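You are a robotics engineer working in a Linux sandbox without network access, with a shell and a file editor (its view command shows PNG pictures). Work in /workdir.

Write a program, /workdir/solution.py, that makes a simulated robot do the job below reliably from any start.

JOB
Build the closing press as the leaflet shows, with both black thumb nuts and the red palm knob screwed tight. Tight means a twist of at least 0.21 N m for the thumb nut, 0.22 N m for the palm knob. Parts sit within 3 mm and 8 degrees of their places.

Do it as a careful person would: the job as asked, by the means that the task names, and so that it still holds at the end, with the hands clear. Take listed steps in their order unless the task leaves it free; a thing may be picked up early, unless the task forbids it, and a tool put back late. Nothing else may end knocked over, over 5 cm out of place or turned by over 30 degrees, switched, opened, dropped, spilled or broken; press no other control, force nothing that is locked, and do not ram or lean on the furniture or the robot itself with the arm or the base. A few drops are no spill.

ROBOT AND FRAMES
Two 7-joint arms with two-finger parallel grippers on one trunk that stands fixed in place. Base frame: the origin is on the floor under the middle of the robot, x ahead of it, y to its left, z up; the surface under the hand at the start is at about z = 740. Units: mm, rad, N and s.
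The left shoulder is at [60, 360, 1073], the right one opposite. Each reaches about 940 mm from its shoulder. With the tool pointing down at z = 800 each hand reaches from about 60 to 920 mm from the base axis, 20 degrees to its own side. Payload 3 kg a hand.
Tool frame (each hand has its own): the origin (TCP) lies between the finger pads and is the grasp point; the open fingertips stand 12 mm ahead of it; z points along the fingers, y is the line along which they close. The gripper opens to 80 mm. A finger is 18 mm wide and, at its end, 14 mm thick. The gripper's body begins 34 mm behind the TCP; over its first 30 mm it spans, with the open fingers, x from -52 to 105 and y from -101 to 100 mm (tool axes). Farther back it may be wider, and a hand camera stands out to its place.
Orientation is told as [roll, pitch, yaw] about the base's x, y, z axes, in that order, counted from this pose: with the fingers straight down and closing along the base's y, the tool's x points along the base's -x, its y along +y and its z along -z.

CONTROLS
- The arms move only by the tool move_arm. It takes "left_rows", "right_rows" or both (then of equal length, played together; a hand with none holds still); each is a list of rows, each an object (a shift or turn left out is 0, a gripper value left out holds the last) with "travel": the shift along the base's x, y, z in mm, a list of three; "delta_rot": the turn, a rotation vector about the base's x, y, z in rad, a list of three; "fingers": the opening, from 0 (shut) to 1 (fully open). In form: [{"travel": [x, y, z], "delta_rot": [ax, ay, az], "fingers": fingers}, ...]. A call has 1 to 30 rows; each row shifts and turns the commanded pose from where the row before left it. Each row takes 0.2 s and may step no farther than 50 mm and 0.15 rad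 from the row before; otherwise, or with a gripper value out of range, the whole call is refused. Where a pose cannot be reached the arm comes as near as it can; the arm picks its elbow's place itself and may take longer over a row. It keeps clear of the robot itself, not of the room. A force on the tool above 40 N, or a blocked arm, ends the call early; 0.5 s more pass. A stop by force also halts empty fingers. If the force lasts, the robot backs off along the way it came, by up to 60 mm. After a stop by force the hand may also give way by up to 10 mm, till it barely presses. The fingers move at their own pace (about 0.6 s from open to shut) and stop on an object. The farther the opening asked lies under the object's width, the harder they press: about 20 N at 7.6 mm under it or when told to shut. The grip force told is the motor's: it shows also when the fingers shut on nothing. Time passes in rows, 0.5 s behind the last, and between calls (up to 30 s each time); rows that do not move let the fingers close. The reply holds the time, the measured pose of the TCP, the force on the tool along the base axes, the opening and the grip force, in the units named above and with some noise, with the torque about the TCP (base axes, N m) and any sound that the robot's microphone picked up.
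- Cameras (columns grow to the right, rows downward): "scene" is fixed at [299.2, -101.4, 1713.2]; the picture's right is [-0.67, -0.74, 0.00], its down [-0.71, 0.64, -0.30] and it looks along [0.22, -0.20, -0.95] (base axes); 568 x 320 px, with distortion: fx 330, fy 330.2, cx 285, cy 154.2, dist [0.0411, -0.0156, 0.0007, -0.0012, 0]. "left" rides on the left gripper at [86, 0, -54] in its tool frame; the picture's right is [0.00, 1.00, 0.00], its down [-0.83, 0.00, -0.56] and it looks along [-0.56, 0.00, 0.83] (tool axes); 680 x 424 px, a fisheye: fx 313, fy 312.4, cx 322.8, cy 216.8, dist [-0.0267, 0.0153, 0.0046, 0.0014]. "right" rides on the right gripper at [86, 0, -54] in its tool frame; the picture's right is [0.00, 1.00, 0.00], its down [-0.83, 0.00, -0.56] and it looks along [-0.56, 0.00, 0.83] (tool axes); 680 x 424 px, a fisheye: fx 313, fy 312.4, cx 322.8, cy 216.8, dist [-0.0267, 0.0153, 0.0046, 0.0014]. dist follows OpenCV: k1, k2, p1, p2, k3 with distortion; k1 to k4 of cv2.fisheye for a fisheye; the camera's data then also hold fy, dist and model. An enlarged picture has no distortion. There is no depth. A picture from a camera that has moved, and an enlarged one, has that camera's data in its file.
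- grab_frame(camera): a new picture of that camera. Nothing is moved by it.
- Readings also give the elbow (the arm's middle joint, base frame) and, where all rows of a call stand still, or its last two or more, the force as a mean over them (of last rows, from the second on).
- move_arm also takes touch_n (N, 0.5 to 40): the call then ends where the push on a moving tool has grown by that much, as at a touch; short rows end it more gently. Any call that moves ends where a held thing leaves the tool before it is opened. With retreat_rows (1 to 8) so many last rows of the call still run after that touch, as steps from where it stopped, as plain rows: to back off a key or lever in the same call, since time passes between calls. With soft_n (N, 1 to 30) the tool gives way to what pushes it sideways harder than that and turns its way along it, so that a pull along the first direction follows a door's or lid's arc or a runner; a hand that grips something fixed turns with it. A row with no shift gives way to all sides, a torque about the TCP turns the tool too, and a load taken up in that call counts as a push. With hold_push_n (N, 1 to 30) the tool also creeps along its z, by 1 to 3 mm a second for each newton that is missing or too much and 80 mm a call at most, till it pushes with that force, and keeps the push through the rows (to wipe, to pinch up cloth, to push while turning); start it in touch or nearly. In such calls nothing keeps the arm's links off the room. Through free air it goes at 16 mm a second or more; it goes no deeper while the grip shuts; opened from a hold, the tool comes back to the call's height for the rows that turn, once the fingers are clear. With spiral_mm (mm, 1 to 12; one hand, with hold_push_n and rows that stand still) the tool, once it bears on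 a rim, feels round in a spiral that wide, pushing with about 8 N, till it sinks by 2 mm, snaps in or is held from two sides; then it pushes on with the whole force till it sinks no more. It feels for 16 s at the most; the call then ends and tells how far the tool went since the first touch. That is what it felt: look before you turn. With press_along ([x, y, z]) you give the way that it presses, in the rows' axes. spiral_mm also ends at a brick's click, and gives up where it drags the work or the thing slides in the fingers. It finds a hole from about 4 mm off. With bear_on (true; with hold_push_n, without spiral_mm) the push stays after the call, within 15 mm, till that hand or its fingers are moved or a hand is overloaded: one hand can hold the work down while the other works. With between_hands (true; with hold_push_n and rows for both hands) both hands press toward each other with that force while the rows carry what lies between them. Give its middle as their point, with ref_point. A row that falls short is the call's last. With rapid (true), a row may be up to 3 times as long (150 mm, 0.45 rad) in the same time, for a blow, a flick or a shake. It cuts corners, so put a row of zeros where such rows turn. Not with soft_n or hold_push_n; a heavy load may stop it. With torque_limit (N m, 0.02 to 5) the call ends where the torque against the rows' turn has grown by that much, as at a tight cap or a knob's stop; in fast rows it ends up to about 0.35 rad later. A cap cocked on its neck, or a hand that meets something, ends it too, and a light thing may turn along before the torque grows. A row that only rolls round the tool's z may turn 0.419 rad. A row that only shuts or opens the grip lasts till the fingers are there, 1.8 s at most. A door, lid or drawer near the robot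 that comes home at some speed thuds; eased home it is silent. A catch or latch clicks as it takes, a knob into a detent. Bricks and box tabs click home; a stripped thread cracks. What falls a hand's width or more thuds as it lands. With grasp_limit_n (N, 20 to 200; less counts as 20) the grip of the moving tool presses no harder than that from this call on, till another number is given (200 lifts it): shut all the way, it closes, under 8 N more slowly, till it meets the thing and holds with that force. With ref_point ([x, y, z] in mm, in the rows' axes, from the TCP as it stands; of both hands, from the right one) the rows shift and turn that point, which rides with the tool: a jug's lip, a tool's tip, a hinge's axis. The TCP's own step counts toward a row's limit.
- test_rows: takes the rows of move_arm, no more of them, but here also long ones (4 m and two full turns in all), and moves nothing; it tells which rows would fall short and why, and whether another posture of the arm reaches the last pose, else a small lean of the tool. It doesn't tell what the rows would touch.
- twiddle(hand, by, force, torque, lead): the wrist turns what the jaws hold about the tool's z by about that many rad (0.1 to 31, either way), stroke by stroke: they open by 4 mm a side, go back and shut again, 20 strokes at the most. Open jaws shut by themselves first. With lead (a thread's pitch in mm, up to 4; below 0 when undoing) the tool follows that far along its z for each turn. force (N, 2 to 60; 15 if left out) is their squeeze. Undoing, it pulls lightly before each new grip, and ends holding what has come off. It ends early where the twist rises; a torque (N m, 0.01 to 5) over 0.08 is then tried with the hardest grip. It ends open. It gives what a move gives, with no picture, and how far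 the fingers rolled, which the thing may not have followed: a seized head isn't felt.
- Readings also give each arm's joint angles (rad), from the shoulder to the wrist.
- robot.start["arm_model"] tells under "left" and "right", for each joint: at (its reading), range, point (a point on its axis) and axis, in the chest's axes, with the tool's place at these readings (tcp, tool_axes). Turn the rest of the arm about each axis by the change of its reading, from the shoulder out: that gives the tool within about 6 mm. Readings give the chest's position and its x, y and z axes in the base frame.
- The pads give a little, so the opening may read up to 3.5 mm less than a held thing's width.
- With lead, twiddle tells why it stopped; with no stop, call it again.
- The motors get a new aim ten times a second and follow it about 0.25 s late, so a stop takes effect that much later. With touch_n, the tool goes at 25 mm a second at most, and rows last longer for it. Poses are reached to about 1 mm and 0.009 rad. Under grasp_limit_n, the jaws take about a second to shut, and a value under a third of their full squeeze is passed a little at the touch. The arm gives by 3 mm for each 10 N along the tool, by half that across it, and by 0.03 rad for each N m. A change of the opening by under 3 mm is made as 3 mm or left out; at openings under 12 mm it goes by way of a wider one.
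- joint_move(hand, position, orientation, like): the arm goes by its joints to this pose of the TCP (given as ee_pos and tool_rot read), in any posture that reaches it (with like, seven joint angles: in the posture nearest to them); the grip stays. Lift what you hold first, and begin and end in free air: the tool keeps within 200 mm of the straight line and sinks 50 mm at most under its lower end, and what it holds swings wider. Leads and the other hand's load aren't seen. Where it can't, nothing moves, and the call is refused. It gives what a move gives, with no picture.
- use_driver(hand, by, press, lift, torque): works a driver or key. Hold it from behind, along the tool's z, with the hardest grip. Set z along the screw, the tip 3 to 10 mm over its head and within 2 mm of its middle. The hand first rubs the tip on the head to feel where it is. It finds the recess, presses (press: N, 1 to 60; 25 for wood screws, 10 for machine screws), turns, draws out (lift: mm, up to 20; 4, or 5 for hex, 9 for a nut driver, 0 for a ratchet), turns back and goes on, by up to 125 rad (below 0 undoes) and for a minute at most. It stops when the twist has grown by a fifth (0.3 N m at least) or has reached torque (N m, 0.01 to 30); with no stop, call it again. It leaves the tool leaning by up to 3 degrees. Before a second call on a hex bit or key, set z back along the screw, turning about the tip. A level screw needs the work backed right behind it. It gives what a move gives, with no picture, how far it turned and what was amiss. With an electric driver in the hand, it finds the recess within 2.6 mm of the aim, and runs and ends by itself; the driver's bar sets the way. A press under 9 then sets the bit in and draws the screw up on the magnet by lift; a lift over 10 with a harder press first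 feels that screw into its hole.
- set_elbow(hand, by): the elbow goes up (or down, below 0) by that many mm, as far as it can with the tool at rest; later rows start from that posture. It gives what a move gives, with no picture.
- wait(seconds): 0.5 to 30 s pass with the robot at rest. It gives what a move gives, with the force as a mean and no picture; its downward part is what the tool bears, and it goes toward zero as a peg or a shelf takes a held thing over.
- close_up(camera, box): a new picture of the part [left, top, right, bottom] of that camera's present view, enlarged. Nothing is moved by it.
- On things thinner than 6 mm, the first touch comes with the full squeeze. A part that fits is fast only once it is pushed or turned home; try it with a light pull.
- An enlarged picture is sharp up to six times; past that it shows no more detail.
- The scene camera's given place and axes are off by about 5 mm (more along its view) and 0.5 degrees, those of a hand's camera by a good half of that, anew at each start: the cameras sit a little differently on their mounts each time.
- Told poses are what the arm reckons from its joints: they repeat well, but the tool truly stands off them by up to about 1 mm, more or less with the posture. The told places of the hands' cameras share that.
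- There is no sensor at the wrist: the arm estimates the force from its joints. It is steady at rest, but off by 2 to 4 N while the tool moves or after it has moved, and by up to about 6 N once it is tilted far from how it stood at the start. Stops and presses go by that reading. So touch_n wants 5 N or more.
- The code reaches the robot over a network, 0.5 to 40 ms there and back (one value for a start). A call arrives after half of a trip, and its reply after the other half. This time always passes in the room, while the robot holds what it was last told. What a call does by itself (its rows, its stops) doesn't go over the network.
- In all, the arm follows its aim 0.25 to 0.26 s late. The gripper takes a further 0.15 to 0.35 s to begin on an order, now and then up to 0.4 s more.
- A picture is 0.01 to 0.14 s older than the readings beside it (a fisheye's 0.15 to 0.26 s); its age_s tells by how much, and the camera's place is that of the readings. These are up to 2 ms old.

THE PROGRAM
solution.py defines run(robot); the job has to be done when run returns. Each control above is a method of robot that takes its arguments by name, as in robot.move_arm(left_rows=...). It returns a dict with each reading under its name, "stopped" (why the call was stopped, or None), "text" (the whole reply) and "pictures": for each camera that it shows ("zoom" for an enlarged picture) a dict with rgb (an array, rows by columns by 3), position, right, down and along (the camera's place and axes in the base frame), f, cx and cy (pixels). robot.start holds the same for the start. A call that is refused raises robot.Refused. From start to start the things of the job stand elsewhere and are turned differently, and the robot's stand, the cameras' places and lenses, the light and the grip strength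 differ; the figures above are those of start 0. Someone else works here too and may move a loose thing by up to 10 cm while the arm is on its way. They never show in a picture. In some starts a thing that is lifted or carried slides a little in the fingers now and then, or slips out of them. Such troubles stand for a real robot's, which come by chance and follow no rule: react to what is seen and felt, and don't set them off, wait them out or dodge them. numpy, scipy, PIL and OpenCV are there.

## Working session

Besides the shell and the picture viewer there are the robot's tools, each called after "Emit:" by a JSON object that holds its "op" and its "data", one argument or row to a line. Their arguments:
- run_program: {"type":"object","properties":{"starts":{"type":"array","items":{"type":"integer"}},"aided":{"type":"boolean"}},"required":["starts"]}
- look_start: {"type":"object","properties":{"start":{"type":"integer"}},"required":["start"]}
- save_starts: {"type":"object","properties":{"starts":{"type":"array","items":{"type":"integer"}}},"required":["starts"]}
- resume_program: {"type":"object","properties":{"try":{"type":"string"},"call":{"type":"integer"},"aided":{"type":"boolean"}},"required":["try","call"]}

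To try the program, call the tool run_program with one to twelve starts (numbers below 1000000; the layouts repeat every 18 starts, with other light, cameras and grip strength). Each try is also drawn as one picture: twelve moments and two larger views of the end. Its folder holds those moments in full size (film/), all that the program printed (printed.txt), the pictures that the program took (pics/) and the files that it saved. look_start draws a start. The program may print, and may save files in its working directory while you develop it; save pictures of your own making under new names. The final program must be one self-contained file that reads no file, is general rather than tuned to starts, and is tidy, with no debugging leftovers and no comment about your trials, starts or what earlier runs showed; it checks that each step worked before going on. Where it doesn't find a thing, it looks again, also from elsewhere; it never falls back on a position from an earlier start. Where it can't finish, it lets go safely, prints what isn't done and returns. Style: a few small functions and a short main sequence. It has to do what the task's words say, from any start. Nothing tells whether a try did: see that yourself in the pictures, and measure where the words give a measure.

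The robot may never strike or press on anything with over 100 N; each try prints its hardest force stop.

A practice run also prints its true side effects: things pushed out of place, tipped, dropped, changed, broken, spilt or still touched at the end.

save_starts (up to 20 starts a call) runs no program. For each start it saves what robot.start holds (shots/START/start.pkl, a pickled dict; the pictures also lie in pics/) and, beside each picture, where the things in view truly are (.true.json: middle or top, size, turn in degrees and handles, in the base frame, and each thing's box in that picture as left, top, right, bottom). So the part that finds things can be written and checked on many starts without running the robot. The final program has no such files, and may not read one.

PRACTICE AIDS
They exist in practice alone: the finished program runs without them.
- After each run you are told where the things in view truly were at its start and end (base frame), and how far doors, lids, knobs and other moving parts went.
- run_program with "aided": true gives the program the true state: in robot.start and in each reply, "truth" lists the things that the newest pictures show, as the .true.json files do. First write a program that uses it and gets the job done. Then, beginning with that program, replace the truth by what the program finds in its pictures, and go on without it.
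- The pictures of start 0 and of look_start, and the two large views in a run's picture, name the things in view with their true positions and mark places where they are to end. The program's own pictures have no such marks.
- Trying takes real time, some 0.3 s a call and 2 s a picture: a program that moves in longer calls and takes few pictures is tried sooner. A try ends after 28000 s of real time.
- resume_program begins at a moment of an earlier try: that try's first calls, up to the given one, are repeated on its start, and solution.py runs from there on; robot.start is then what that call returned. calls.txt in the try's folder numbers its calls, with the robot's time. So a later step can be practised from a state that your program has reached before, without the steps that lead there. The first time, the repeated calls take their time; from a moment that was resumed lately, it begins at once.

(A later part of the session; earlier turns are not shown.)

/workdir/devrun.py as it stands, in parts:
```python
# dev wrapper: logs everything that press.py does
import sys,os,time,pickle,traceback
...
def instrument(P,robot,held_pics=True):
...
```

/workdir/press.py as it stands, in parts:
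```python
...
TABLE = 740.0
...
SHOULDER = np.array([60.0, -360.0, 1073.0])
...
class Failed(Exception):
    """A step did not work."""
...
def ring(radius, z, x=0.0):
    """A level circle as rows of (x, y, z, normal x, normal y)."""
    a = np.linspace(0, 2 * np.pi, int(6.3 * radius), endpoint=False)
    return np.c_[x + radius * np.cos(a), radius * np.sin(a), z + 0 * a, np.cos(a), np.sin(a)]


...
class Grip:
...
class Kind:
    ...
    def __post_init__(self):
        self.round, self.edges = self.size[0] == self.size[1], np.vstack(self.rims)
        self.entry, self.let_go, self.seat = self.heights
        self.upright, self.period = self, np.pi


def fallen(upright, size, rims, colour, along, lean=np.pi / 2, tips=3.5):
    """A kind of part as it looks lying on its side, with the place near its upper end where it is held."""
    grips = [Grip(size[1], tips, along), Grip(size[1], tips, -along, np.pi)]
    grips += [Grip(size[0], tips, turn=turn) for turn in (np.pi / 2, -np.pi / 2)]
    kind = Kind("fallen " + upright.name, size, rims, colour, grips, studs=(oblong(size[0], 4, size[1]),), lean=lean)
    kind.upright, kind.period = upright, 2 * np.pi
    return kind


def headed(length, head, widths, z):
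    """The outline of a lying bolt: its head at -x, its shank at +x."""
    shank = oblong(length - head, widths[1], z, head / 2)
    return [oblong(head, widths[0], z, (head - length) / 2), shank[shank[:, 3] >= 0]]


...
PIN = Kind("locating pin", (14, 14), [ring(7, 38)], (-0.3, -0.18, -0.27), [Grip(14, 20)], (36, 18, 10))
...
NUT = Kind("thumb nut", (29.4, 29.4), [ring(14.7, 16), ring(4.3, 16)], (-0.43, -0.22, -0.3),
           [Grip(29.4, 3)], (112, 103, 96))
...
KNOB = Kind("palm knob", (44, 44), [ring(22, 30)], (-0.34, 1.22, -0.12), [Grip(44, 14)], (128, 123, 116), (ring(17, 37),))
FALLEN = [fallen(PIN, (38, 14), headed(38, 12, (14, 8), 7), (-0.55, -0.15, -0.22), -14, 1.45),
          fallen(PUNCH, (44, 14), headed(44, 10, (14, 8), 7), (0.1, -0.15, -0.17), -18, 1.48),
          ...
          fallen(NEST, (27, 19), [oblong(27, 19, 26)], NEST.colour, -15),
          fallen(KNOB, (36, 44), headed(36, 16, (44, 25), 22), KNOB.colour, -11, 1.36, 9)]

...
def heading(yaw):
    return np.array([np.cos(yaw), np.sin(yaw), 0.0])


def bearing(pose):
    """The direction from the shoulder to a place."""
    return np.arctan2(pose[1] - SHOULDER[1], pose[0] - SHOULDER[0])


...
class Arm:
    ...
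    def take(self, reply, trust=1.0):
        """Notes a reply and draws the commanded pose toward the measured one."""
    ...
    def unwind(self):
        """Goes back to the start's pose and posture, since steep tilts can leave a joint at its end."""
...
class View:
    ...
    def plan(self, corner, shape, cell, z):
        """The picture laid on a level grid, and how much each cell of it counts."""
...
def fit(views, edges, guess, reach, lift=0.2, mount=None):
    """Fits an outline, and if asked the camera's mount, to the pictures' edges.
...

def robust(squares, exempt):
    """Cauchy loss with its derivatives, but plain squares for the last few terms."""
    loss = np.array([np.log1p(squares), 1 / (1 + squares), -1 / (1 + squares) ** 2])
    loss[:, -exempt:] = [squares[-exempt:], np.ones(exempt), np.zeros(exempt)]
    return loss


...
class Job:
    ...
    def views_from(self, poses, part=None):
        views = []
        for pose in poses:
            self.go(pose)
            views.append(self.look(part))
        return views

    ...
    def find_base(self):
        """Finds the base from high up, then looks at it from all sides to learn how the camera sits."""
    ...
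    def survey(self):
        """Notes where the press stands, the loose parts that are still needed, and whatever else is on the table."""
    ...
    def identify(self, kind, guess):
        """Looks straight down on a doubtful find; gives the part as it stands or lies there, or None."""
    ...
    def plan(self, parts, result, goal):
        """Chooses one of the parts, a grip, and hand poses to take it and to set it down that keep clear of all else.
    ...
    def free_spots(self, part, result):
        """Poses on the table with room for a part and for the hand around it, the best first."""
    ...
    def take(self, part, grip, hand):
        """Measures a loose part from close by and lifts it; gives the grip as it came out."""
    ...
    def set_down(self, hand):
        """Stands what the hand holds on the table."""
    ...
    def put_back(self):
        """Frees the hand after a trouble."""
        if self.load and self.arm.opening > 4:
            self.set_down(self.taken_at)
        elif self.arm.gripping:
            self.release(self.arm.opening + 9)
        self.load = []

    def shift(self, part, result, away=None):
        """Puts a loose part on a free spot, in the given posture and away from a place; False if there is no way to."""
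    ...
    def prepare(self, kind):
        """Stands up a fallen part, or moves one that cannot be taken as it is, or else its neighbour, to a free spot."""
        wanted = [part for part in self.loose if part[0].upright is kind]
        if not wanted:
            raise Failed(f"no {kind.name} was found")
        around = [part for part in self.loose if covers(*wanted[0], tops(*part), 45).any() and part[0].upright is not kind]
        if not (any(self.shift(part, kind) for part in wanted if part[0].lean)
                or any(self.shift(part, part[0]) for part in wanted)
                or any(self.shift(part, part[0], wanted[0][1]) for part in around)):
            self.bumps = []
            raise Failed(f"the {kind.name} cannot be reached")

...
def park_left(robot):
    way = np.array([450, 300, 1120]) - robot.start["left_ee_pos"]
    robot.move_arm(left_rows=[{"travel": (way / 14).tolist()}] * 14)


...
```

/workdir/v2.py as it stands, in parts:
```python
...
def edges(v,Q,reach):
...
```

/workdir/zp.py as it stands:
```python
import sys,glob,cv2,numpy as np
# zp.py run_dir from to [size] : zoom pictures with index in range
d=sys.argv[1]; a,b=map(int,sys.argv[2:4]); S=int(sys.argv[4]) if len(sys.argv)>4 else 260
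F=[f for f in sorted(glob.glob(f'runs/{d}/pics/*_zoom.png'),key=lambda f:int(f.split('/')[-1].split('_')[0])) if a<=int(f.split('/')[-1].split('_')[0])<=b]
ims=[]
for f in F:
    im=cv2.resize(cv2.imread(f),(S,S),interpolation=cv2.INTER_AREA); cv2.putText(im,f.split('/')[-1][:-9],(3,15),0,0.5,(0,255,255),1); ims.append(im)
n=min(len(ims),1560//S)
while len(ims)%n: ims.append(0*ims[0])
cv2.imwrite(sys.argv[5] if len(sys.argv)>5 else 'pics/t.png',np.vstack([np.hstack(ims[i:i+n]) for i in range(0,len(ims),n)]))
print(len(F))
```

View /workdir/pics/t.png

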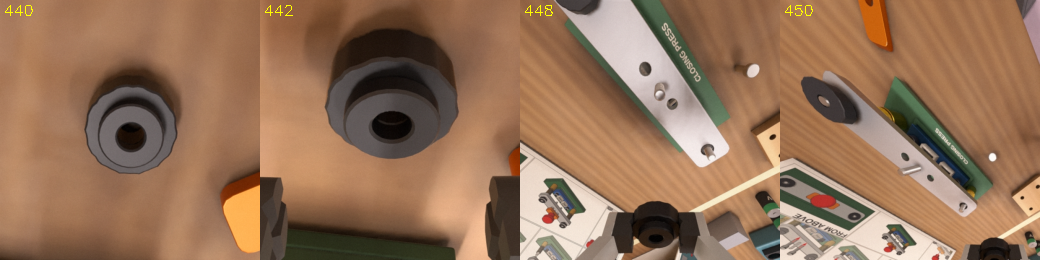

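View /workdir/pics/t2.png

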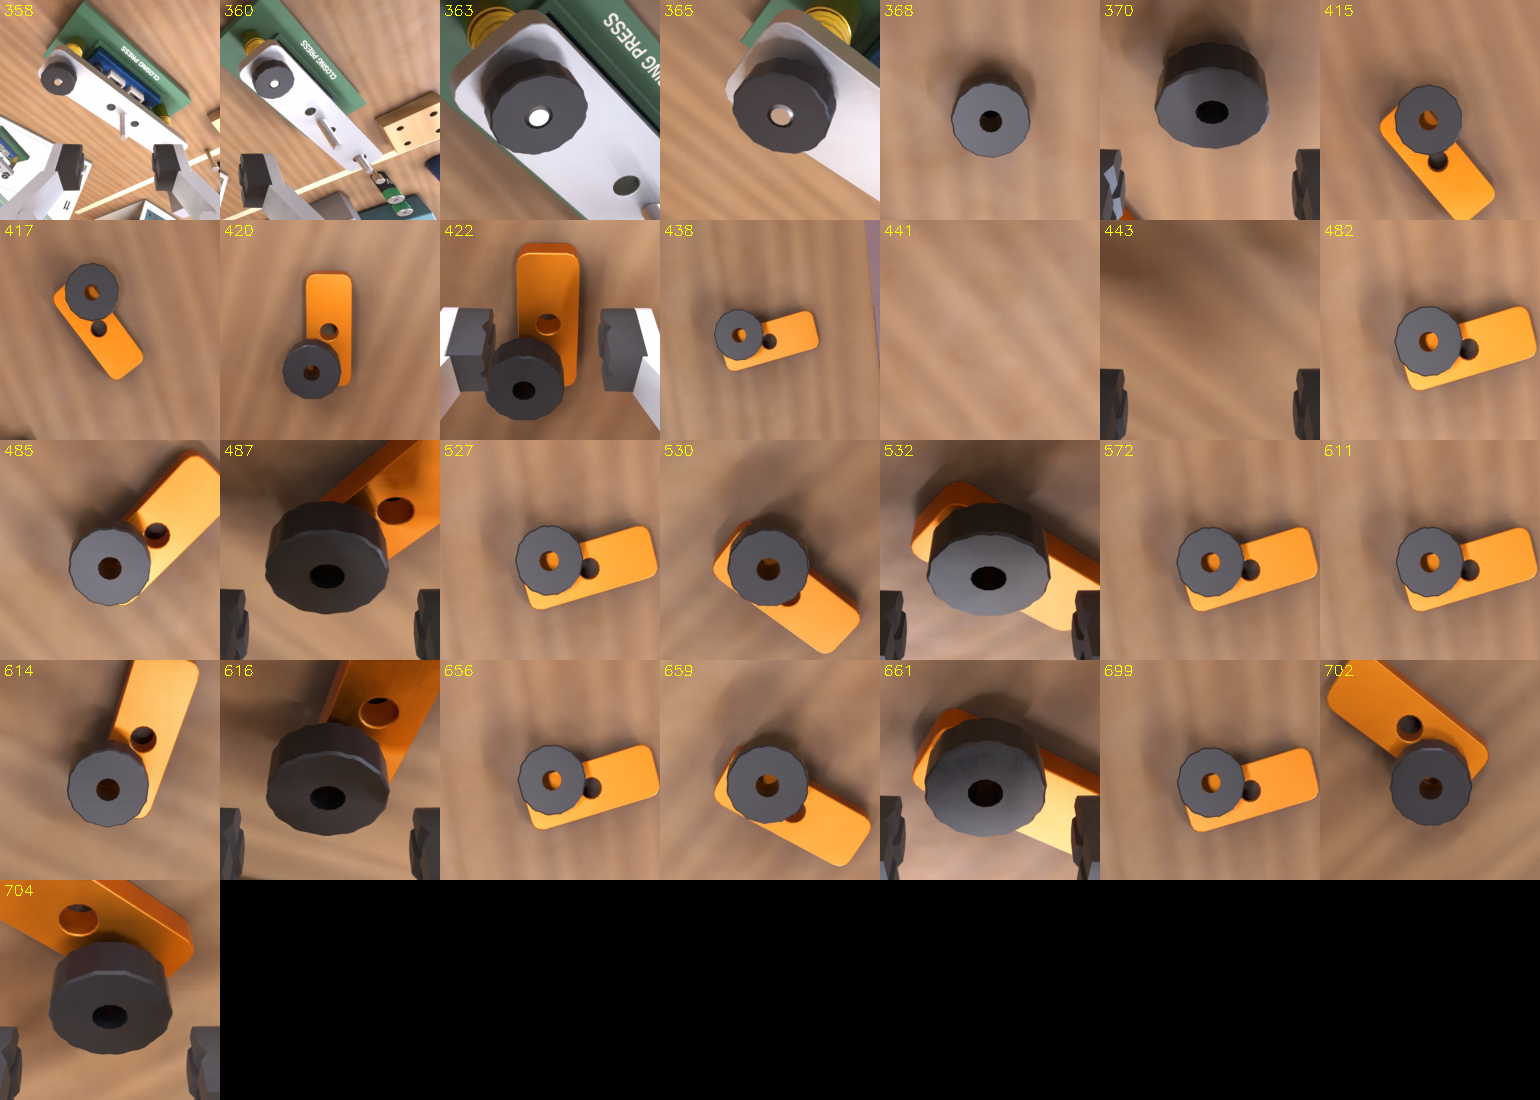

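```bash
cd /workdir
python - <<'E'
s=open('press.py').read()
def rep(a,b):
    global s
    assert s.count(a)==1,a
    s=s.replace(a,b)
rep('''        self.upright, self.period = self, np.pi
''','''        self.upright, self.turned, self.period = self, self, np.pi
''')
rep('''    kind.upright, kind.period = upright, 2 * np.pi
    return kind
''','''    kind.upright, kind.turned, kind.period = upright, upright, 2 * np.pi
    return kind


def upturned(lying, rims, tips):
    """A round kind of part as it looks upside down; one turn lays it on its side."""
    upright = lying.upright
    kind = Kind("upturned " + upright.name, upright.size, rims, upright.colour, [Grip(upright.size[0], tips, -2)],
                studs=rims[1:], lean=1.35)
    kind.upright, kind.turned = upright, lying
    return kind
''')
rep('''FALLEN = [fallen(PIN,''','''LYING_NUT = fallen(NUT, (16, 29.4), headed(16, 11, (29.4, 20), 14.7), NUT.colour, -7, 1.35, 7)
UPTURNED_NUT = upturned(LYING_NUT, [ring(14.7, 11), ring(10, 16)], 3)
FALLEN = [fallen(PIN,''')
rep('''KNOB.colour, -11, 1.36, 9)]''','''KNOB.colour, -11, 1.36, 9),
          LYING_NUT, UPTURNED_NUT]''')
rep("any(self.shift(part, kind) for part in wanted if part[0].lean)","any(self.shift(part, part[0].turned) for part in wanted if part[0].lean)")
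rep('''def robust(squares''','''def perch(views, kind, guess):
    """A standing part's pose: on the table or, where it shows clearly better so, on top of something low."""
    fits = [fit(views, kind.edges, np.r_[guess[:2], TABLE + z, guess[3]], 2.5, 0.2 + z / 4) for z in (0, 11, 20)]
    return max(fits, key=lambda found: found[1] - 0.15 * (found is not fits[0]))[0]


def robust(squares''')
open('press.py','w').write(s)
E
cat > sol_flip.py <<'E'
import sys,pickle; sys.path.insert(0,'/workdir')
import numpy as np, press as P, devrun
def snaps(job,tag,pose):
    st=[np.r_[pose[:2]+66*P.heading(y)[:2],1005,y,0.3] for y in P.bearing(pose)+np.array([1.45,0,2.5])]
    y=P.bearing(pose)+0.8
    V=job.views_from([min(st,key=P.strain),np.r_[pose[:2],935,y,0],np.r_[pose[:2],935,y+1,0]],(P.NUT,pose))
    print('SNAP',tag,[v.n for v in V],pose.tolist())
def turn(job,part,kind):
    """turns a part as if it were of this kind; gives the spot"""
    job.loose=[o for o in job.loose if o is not part]; part=(kind,part[1]); job.loose.append(part)
    for spot in job.free_spots(part,kind.turned):
        if plan:=job.plan([part],kind.turned,spot):
            job.take(*plan[:3]); job.set_down(plan[3]); job.arm.unwind()
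            seen=job.identify(kind.turned,spot); print('TURNED',kind.name,'spot',spot,'seen',seen and (seen[0].name,seen[1]))
            pose=spot.copy()
            if seen: pose[:2]=seen[1][:2]
            job.loose.append((kind.turned,pose)); snaps(job,'after '+kind.name,pose); return job.loose[-1]
    print('NO TURN',kind.name); raise P.Failed('no turn')
def run(robot):
    r=devrun.instrument(P,robot,held_pics=True); job=P.Job(r)
    P.park_left(r); job.find_base(); job.survey()
    nuts=sorted([p for p in job.loose if p[0] is P.NUT],key=lambda p:abs(np.linalg.norm(p[1][:2]-P.SHOULDER[:2])-500))
    try:
        snaps(job,'upright',nuts[0][1])
        part=turn(job,nuts[0],P.UPTURNED_NUT)
        job.survey(); job.loose=[o for o in job.loose if np.linalg.norm((o[1]-part[1])[:2])>20]+[part]
        job.clutter=job.clutter[np.linalg.norm(job.clutter[:,:2]-part[1][:2],axis=1)>30]
        part=turn(job,part,P.LYING_NUT)
    except P.Failed as e: print('HARNESS',e); job.put_back()
    try:
        flat=[p for p in job.loose if p[0] is (P.BAR if int(robot.start['right_ee_pos'][0])%2 else P.PLATE)][0]
        other=min([p for p in job.loose if p[0] is P.NUT],key=lambda p:np.linalg.norm((p[1]-nuts[1][1])[:2]))
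        goal=flat[1]+np.r_[(18 if flat[0] is P.BAR else 52)*P.heading(flat[1][3])[:2],flat[0].edges[0,2],0]
        if plan:=job.plan([other],P.NUT,goal):
            job.take(*plan[:3]); job.set_down(plan[3]); print('PERCHED',flat[0].name,goal)
    except P.Failed as e: print('HARNESS',e); job.put_back()
    job.survey()
E
python -c "import press" && cp sol_flip.py solution.py
```

```text
(no output)
```

Emit:
{"op": "run_program", "data": {
  "starts": [0,3,8,9,15]
}}

```text
start 0: the program ran to its end; ended at 192 s after 111 calls; force stops 0; side effects: none; picture: runs/021_start0/film.png
truly, at the start (base frame, mm): press base middle [545.0, -340.0, 796.0], turned -90.0 degrees; die block middle [428.0, -335.0, 748.0], turned -89.0 degrees; ram plate middle [675.0, -393.0, 762.0], turned 68.0 degrees; keeper bar middle [453.0, -503.0, 745.0], turned 58.0 degrees; lock nest middle [607.0, -119.0, 753.0], turned -95.0 degrees; locating pin middle [363.0, -259.0, 759.0], turned 102.0 degrees; punch middle [432.0, -240.0, 762.0], turned -140.0 degrees; stop collar middle [448.0, -55.0, 754.0], turned -39.0 degrees; return spring middle [673.0, -556.0, 758.0], turned 37.0 degrees; lock nest middle [376.0, -212.0, 753.0], turned 76.0 degrees; locating pin middle [377.0, -468.0, 759.0], turned -27.0 degrees; punch middle [644.0, -128.0, 762.0], turned 6.0 degrees; stop collar middle [703.0, -220.0, 754.0], turned -42.0 degrees; return spring middle [368.0, -535.0, 758.0], turned 134.0 degrees; thumb nut middle [552.0, -491.0, 748.0], turned -154.0 degrees; thumb nut middle [592.0, -573.0, 748.0], turned 82.0 degrees
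truly, at the end (base frame, mm): press base middle [545.0, -340.0, 796.0], turned -90.0 degrees; die block middle [428.0, -335.0, 748.0], turned -89.0 degrees; ram plate middle [675.0, -393.0, 762.0], turned 68.0 degrees; keeper bar middle [453.0, -503.0, 745.0], turned 58.0 degrees; lock nest middle [607.0, -119.0, 753.0], turned -95.0 degrees; locating pin middle [363.0, -259.0, 759.0], turned 102.0 degrees; punch middle [432.0, -240.0, 762.0], turned -140.0 degrees; stop collar middle [448.0, -55.0, 754.0], turned -39.0 degrees; return spring middle [673.0, -556.0, 758.0], turned 37.0 degrees; lock nest middle [376.0, -212.0, 753.0], turned 76.0 degrees; locating pin middle [377.0, -468.0, 759.0], turned -27.0 degrees; punch middle [644.0, -128.0, 762.0], turned 6.0 degrees; stop collar middle [703.0, -220.0, 754.0], turned -42.0 degrees; return spring middle [368.0, -535.0, 758.0], turned 134.0 degrees; thumb nut middle [552.0, -491.0, 748.0], turned -154.0 degrees; thumb nut middle [591.0, -573.0, 748.0], turned 66.0 degrees

start 3: the program ran to its end; ended at 386 s after 210 calls; force stops 1, the hardest at 40 N; side effects: none; picture: runs/021_start3/film.png
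truly, at the start (base frame, mm): press base middle [526.0, -303.0, 796.0], turned -93.0 degrees; die block middle [358.0, -242.0, 748.0], turned -92.0 degrees; ram plate middle [642.0, -337.0, 762.0], turned -93.0 degrees; keeper bar middle [419.0, -517.0, 745.0], turned -138.0 degrees; lock nest middle [315.0, -60.0, 753.0], turned -69.0 degrees; locating pin middle [468.0, -116.0, 759.0], turned -140.0 degrees; punch middle [413.0, -311.0, 762.0], turned 1.0 degrees; stop collar middle [534.0, -129.0, 754.0], turned -91.0 degrees; return spring middle [299.0, -313.0, 758.0], turned -129.0 degrees; lock nest middle [604.0, -95.0, 753.0], turned -30.0 degrees; locating pin middle [535.0, -3.0, 759.0], turned -157.0 degrees; punch middle [408.0, -228.0, 762.0], turned 141.0 degrees; stop collar middle [636.0, -202.0, 754.0], turned -143.0 degrees; return spring middle [481.0, -471.0, 758.0], turned 60.0 degrees; thumb nut middle [387.0, -382.0, 748.0], turned -69.0 degrees; thumb nut middle [345.0, -470.0, 748.0], turned -176.0 degrees
truly, at the end (base frame, mm): press base middle [526.0, -303.0, 796.0], turned -93.0 degrees; die block middle [358.0, -242.0, 748.0], turned -92.0 degrees; ram plate middle [642.0, -337.0, 762.0], turned -93.0 degrees; keeper bar middle [419.0, -517.0, 745.0], turned -138.0 degrees; lock nest middle [315.0, -60.0, 753.0], turned -69.0 degrees; locating pin middle [468.0, -116.0, 759.0], turned -140.0 degrees; punch middle [413.0, -311.0, 762.0], turned 1.0 degrees; stop collar middle [534.0, -129.0, 754.0], turned -91.0 degrees; return spring middle [299.0, -313.0, 758.0], turned -129.0 degrees; lock nest middle [604.0, -95.0, 753.0], turned -30.0 degrees; locating pin middle [535.0, -3.0, 759.0], turned -157.0 degrees; punch middle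 [408.0, -228.0, 762.0], turned 141.0 degrees; stop collar middle [636.0, -202.0, 754.0], turned -143.0 degrees; return spring middle [481.0, -471.0, 758.0], turned 60.0 degrees; thumb nut middle [357.0, -392.0, 754.0], turned 176.0 degrees; thumb nut middle [645.0, -286.0, 760.0], turned 47.0 degrees

start 8: the program ran to its end; ended at 194 s after 122 calls; force stops 0; side effects: none; picture: runs/021_start8/film.png
truly, at the start (base frame, mm): press base middle [643.0, -343.0, 796.0], turned -83.0 degrees; die block middle [506.0, -274.0, 748.0], turned -113.0 degrees; ram plate middle [744.0, -361.0, 762.0], turned -92.0 degrees; keeper bar middle [544.0, -497.0, 745.0], turned 106.0 degrees; lock nest middle [705.0, -153.0, 753.0], turned 54.0 degrees; locating pin middle [733.0, -58.0, 759.0], turned -143.0 degrees; punch middle [629.0, -93.0, 762.0], turned -117.0 degrees; stop collar middle [465.0, -179.0, 754.0], turned 32.0 degrees; return spring middle [746.0, -612.0, 758.0], turned 74.0 degrees; lock nest middle [680.0, -205.0, 753.0], turned -180.0 degrees; locating pin middle [516.0, -53.0, 759.0], turned -90.0 degrees; punch middle [470.0, -94.0, 762.0], turned -109.0 degrees; stop collar middle [780.0, -213.0, 754.0], turned -43.0 degrees; return spring middle [799.0, -566.0, 758.0], turned 141.0 degrees; thumb nut middle [750.0, -509.0, 748.0], turned 127.0 degrees; thumb nut middle [498.0, -582.0, 748.0], turned -143.0 degrees
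truly, at the end (base frame, mm): press base middle [643.0, -343.0, 796.0], turned -83.0 degrees; die block middle [506.0, -274.0, 748.0], turned -113.0 degrees; ram plate middle [744.0, -361.0, 762.0], turned -92.0 degrees; keeper bar middle [544.0, -497.0, 745.0], turned 106.0 degrees; lock nest middle [705.0, -153.0, 753.0], turned 54.0 degrees; locating pin middle [733.0, -58.0, 759.0], turned -143.0 degrees; punch middle [629.0, -93.0, 762.0], turned -117.0 degrees; stop collar middle [465.0, -179.0, 754.0], turned 32.0 degrees; return spring middle [746.0, -612.0, 758.0], turned 74.0 degrees; lock nest middle [680.0, -205.0, 753.0], turned -180.0 degrees; locating pin middle [516.0, -53.0, 759.0], turned -90.0 degrees; punch middle [470.0, -94.0, 762.0], turned -109.0 degrees; stop collar middle [780.0, -213.0, 754.0], turned -43.0 degrees; return spring middle [799.0, -566.0, 758.0], turned 141.0 degrees; thumb nut middle [746.0, -311.0, 760.0], turned 127.0 degrees; thumb nut middle [486.0, -490.0, 748.0], turned -141.0 degrees

start 9: the program ran to its end; ended at 206 s after 116 calls; force stops 0; side effects: none; picture: runs/021_start9/film.png
truly, at the start (base frame, mm): press base middle [539.0, -426.0, 796.0], turned -94.0 degrees; die block middle [421.0, -412.0, 748.0], turned 106.0 degrees; ram plate middle [680.0, -506.0, 762.0], turned -85.0 degrees; keeper bar middle [487.0, -611.0, 745.0], turned -18.0 degrees; lock nest middle [709.0, -247.0, 753.0], turned -19.0 degrees; locating pin middle [532.0, -275.0, 759.0], turned -65.0 degrees; punch middle [404.0, -313.0, 762.0], turned 35.0 degrees; stop collar middle [597.0, -271.0, 754.0], turned -137.0 degrees; return spring middle [366.0, -627.0, 758.0], turned 54.0 degrees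; lock nest middle [494.0, -682.0, 753.0], turned 94.0 degrees; locating pin middle [533.0, -184.0, 759.0], turned 146.0 degrees; punch middle [598.0, -603.0, 762.0], turned -8.0 degrees; stop collar middle [614.0, -168.0, 754.0], turned -37.0 degrees; return spring middle [507.0, -749.0, 758.0], turned 93.0 degrees; thumb nut middle [403.0, -695.0, 748.0], turned -115.0 degrees; thumb nut middle [601.0, -694.0, 748.0], turned 101.0 degrees
truly, at the end (base frame, mm): press base middle [539.0, -426.0, 796.0], turned -94.0 degrees; die block middle [421.0, -412.0, 748.0], turned 106.0 degrees; ram plate middle [680.0, -506.0, 762.0], turned -85.0 degrees; keeper bar middle [488.0, -611.0, 745.0], turned -18.0 degrees; lock nest middle [709.0, -247.0, 753.0], turned -19.0 degrees; locating pin middle [532.0, -275.0, 759.0], turned -65.0 degrees; punch middle [404.0, -313.0, 762.0], turned 35.0 degrees; stop collar middle [597.0, -271.0, 754.0], turned -137.0 degrees; return spring middle [366.0, -627.0, 758.0], turned 54.0 degrees; lock nest middle [494.0, -682.0, 753.0], turned 94.0 degrees; locating pin middle [533.0, -184.0, 759.0], turned 146.0 degrees; punch middle [598.0, -603.0, 762.0], turned -8.0 degrees; stop collar middle [614.0, -168.0, 754.0], turned -37.0 degrees; return spring middle [507.0, -749.0, 758.0], turned 93.0 degrees; thumb nut middle [403.0, -695.0, 748.0], turned -115.0 degrees; thumb nut middle [471.0, -606.0, 758.0], turned 101.0 degrees

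start 15: the program ran to its end; ended at 202 s after 114 calls; force stops 0; side effects: none; picture: runs/021_start15/film.png
truly, at the start (base frame, mm): press base middle [595.0, -340.0, 796.0], turned -90.0 degrees; die block middle [463.0, -338.0, 748.0], turned -3.0 degrees; ram plate middle [696.0, -371.0, 762.0], turned -78.0 degrees; keeper bar middle [514.0, -494.0, 745.0], turned 34.0 degrees; lock nest middle [548.0, -73.0, 753.0], turned 158.0 degrees; locating pin middle [646.0, -167.0, 759.0], turned -91.0 degrees; punch middle [511.0, -279.0, 762.0], turned 129.0 degrees; stop collar middle [636.0, -127.0, 754.0], turned 72.0 degrees; return spring middle [796.0, -342.0, 758.0], turned 65.0 degrees; lock nest middle [461.0, -227.0, 753.0], turned 129.0 degrees; locating pin middle [578.0, -196.0, 759.0], turned -46.0 degrees; punch middle [417.0, -236.0, 762.0], turned 100.0 degrees; stop collar middle [691.0, -108.0, 754.0], turned 24.0 degrees; return spring middle [503.0, -618.0, 758.0], turned -14.0 degrees; thumb nut middle [586.0, -511.0, 748.0], turned 113.0 degrees; thumb nut middle [731.0, -563.0, 748.0], turned -25.0 degrees
truly, at the end (base frame, mm): press base middle [595.0, -340.0, 796.0], turned -90.0 degrees; die block middle [463.0, -338.0, 748.0], turned -3.0 degrees; ram plate middle [696.0, -371.0, 762.0], turned -78.0 degrees; keeper bar middle [514.0, -494.0, 745.0], turned 34.0 degrees; lock nest middle [548.0, -73.0, 753.0], turned 158.0 degrees; locating pin middle [646.0, -167.0, 759.0], turned -91.0 degrees; punch middle [511.0, -279.0, 762.0], turned 129.0 degrees; stop collar middle [636.0, -127.0, 754.0], turned 72.0 degrees; return spring middle [796.0, -342.0, 758.0], turned 65.0 degrees; lock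 nest middle [461.0, -227.0, 753.0], turned 129.0 degrees; locating pin middle [578.0, -196.0, 759.0], turned -46.0 degrees; punch middle [417.0, -236.0, 762.0], turned 100.0 degrees; stop collar middle [691.0, -108.0, 754.0], turned 24.0 degrees; return spring middle [503.0, -618.0, 758.0], turned -14.0 degrees; thumb nut middle [586.0, -511.0, 748.0], turned 113.0 degrees; thumb nut middle [686.0, -322.0, 760.0], turned 2.0 degrees
```

```bash
cd /workdir; for s in 0 3 8 9 15; do echo "== $s"; grep -E "^(SNAP|TURNED|NO TURN|HARNESS|PERCHED| FAILED| missing| <plan \(| <identify)" runs/021_start$s/log.txt | cut -c1-190; done
```

```text
== 0
 <identify (locating pin [ 362.63 -259.06  740.      0.13]) cpu 0.2
 missing ()
SNAP upright [26, 27, 28] [551.4703322803877, -492.4610989100976, 739.9542503167767, 0.15619295663472393]
NO TURN upturned thumb nut
HARNESS no turn
 <plan ((thumb nut [ 591.29 -574.05  739.94   -0.19]) Grip(29,3.0,0.0,0.00) [ 591.29 -574.05  754.94    0.85    0.  ] [ 695.24 -346.48  766.98    0.7     0.  ]) cpu 1.6
 FAILED take the thumb nut is not in the fingers
HARNESS the thumb nut is not in the fingers
 <identify (locating pin [ 362.62 -259.66  740.     -0.13]) cpu 0.2
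 missing ()
== 3
 <identify (locating pin [534.13  -3.96 740.     0.  ]) cpu 0.2
 <identify (return spring [ 298.3 -312.9  740.    -0.2]) cpu 0.2
 missing ()
SNAP upright [27, 28, 29] [386.53975889936737, -382.95915751041065, 739.9192686511798, 0.1708296061381182]
 <plan ((upturned thumb nut [ 386.54 -382.96  739.92    0.17]) Grip(29,3.0,-2.0,0.00) [ 388.3  -383.9   755.76    2.65   -0.55] [ 350.3  -390.01  758.15    1.51    0.8 ]) cpu 0.0
 <identify (fallen thumb nut [ 355.59 -392.79  740.      4.62]) cpu 0.2
TURNED upturned thumb nut spot [ 350.   -395.    740.      1.51] seen ('fallen thumb nut', array([ 355.59, -392.79,  740.  ,    4.62]))
SNAP after upturned thumb nut [31, 32, 33] [355.58572810634234, -392.7863834640741, 740.0, 1.5104582868799925]
 <identify (locating pin [534.1   -4.09 740.    -0.02]) cpu 0.2
 <identify (return spring [ 298.19 -313.6   740.     -0.21]) cpu 0.2
 <identify (fallen thumb nut [ 355.47 -392.88  740.      4.62]) cpu 0.2
 missing ()
 <plan ((fallen thumb nut [ 355.59 -392.79  740.      1.51]) Grip(29,7.0,-7.0,0.00) [ 355.16 -399.77  759.84    1.51   -0.55] [ 398.3  -406.24  756.45    0.85    0.8 ]) cpu 0.1
 FAILED set_down the arm was stopped: stopped in row 20 (right hand): the force on the tool passed its limit at 40 N (the readings are from after the stop); the commanded pose is now the mea
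HARNESS the arm was stopped: stopped in row 20 (right hand): the force on the tool passed its limit at 40 N (the readings are from after the stop); the commanded pose is now the measured one
 <plan ((thumb nut [ 344.52 -470.64  739.96    0.13]) Grip(29,3.0,0.0,0.00) [ 344.52 -470.64  754.96    2.8     0.  ] [ 644.1  -285.95  766.98    0.4     0.  ]) cpu 1.4
PERCHED ram plate [ 644.1  -285.95  751.98    1.51]
 <identify (locating pin [ 466.79 -117.02  740.      0.1 ]) cpu 0.2
 <identify (return spring [ 298.15 -313.51  740.     -0.2 ]) cpu 0.2
 <identify (locating pin [534.23  -3.64 740.    -0.02]) cpu 0.2
 <identify (fallen thumb nut [ 355.91 -392.98  740.      4.63]) cpu 0.2
 <identify None cpu 0.1
 missing (thumb nut)
== 8
 <identify (locating pin [732.47 -58.49 740.     0.07]) cpu 0.2
 missing ()
SNAP upright [26, 27, 28] [498.64236522923795, -582.9685570877725, 740.0722564644418, -0.1320962286615834]
 <plan ((upturned thumb nut [ 498.64 -582.97  740.07   -0.13]) Grip(29,3.0,-2.0,0.00) [ 499.56 -584.74  755.92    2.05   -0.55] [ 514.41 -435.03  758.15    1.69    0.8 ]) cpu 0.0
 FAILED take the upturned thumb nut is not in the fingers
HARNESS the upturned thumb nut is not in the fingers
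 <plan ((thumb nut [ 749.43 -509.35  739.97    0.17]) Grip(29,3.0,0.0,0.00) [ 749.43 -509.35  754.97    0.85    0.  ] [ 745.81 -309.9   767.03    0.85    0.  ]) cpu 1.9
PERCHED ram plate [ 745.81 -309.9   752.03    1.54]
 missing (thumb nut)
== 9
 <identify (locating pin [ 531.6  -184.33  740.     -0.11]) cpu 0.2
 missing ()
SNAP upright [26, 27, 28] [402.5012300356821, -695.7465425151527, 739.9573678214633, 0.06716009216117215]
NO TURN upturned thumb nut
HARNESS no turn
 <plan ((thumb nut [ 600.94 -694.62  739.96    0.12]) Grip(29,3.0,0.0,0.00) [ 600.94 -694.62  754.96    0.85    0.  ] [ 470.52 -605.94  764.93    0.85    0.  ]) cpu 1.0
PERCHED keeper bar [ 470.52 -605.94  749.93    2.83]
 <identify (keeper bar [ 487.12 -611.05  740.      2.83]) cpu 0.2
 missing (thumb nut)
== 15
 missing ()
SNAP upright [25, 26, 27] [586.1939621121379, -511.65562606143044, 739.9501221769564, 0.17035847338438018]
NO TURN upturned thumb nut
HARNESS no turn
 <plan ((thumb nut [ 730.5  -563.92  739.93    0.08]) Grip(29,3.0,0.0,0.00) [ 730.5  -563.92  754.93    0.85    0.  ] [ 684.81 -320.72  767.01    1.3     0.  ]) cpu 1.0
PERCHED ram plate [ 684.81 -320.72  752.01    1.79]
 <identify None cpu 0.1
 missing (thumb nut)
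```

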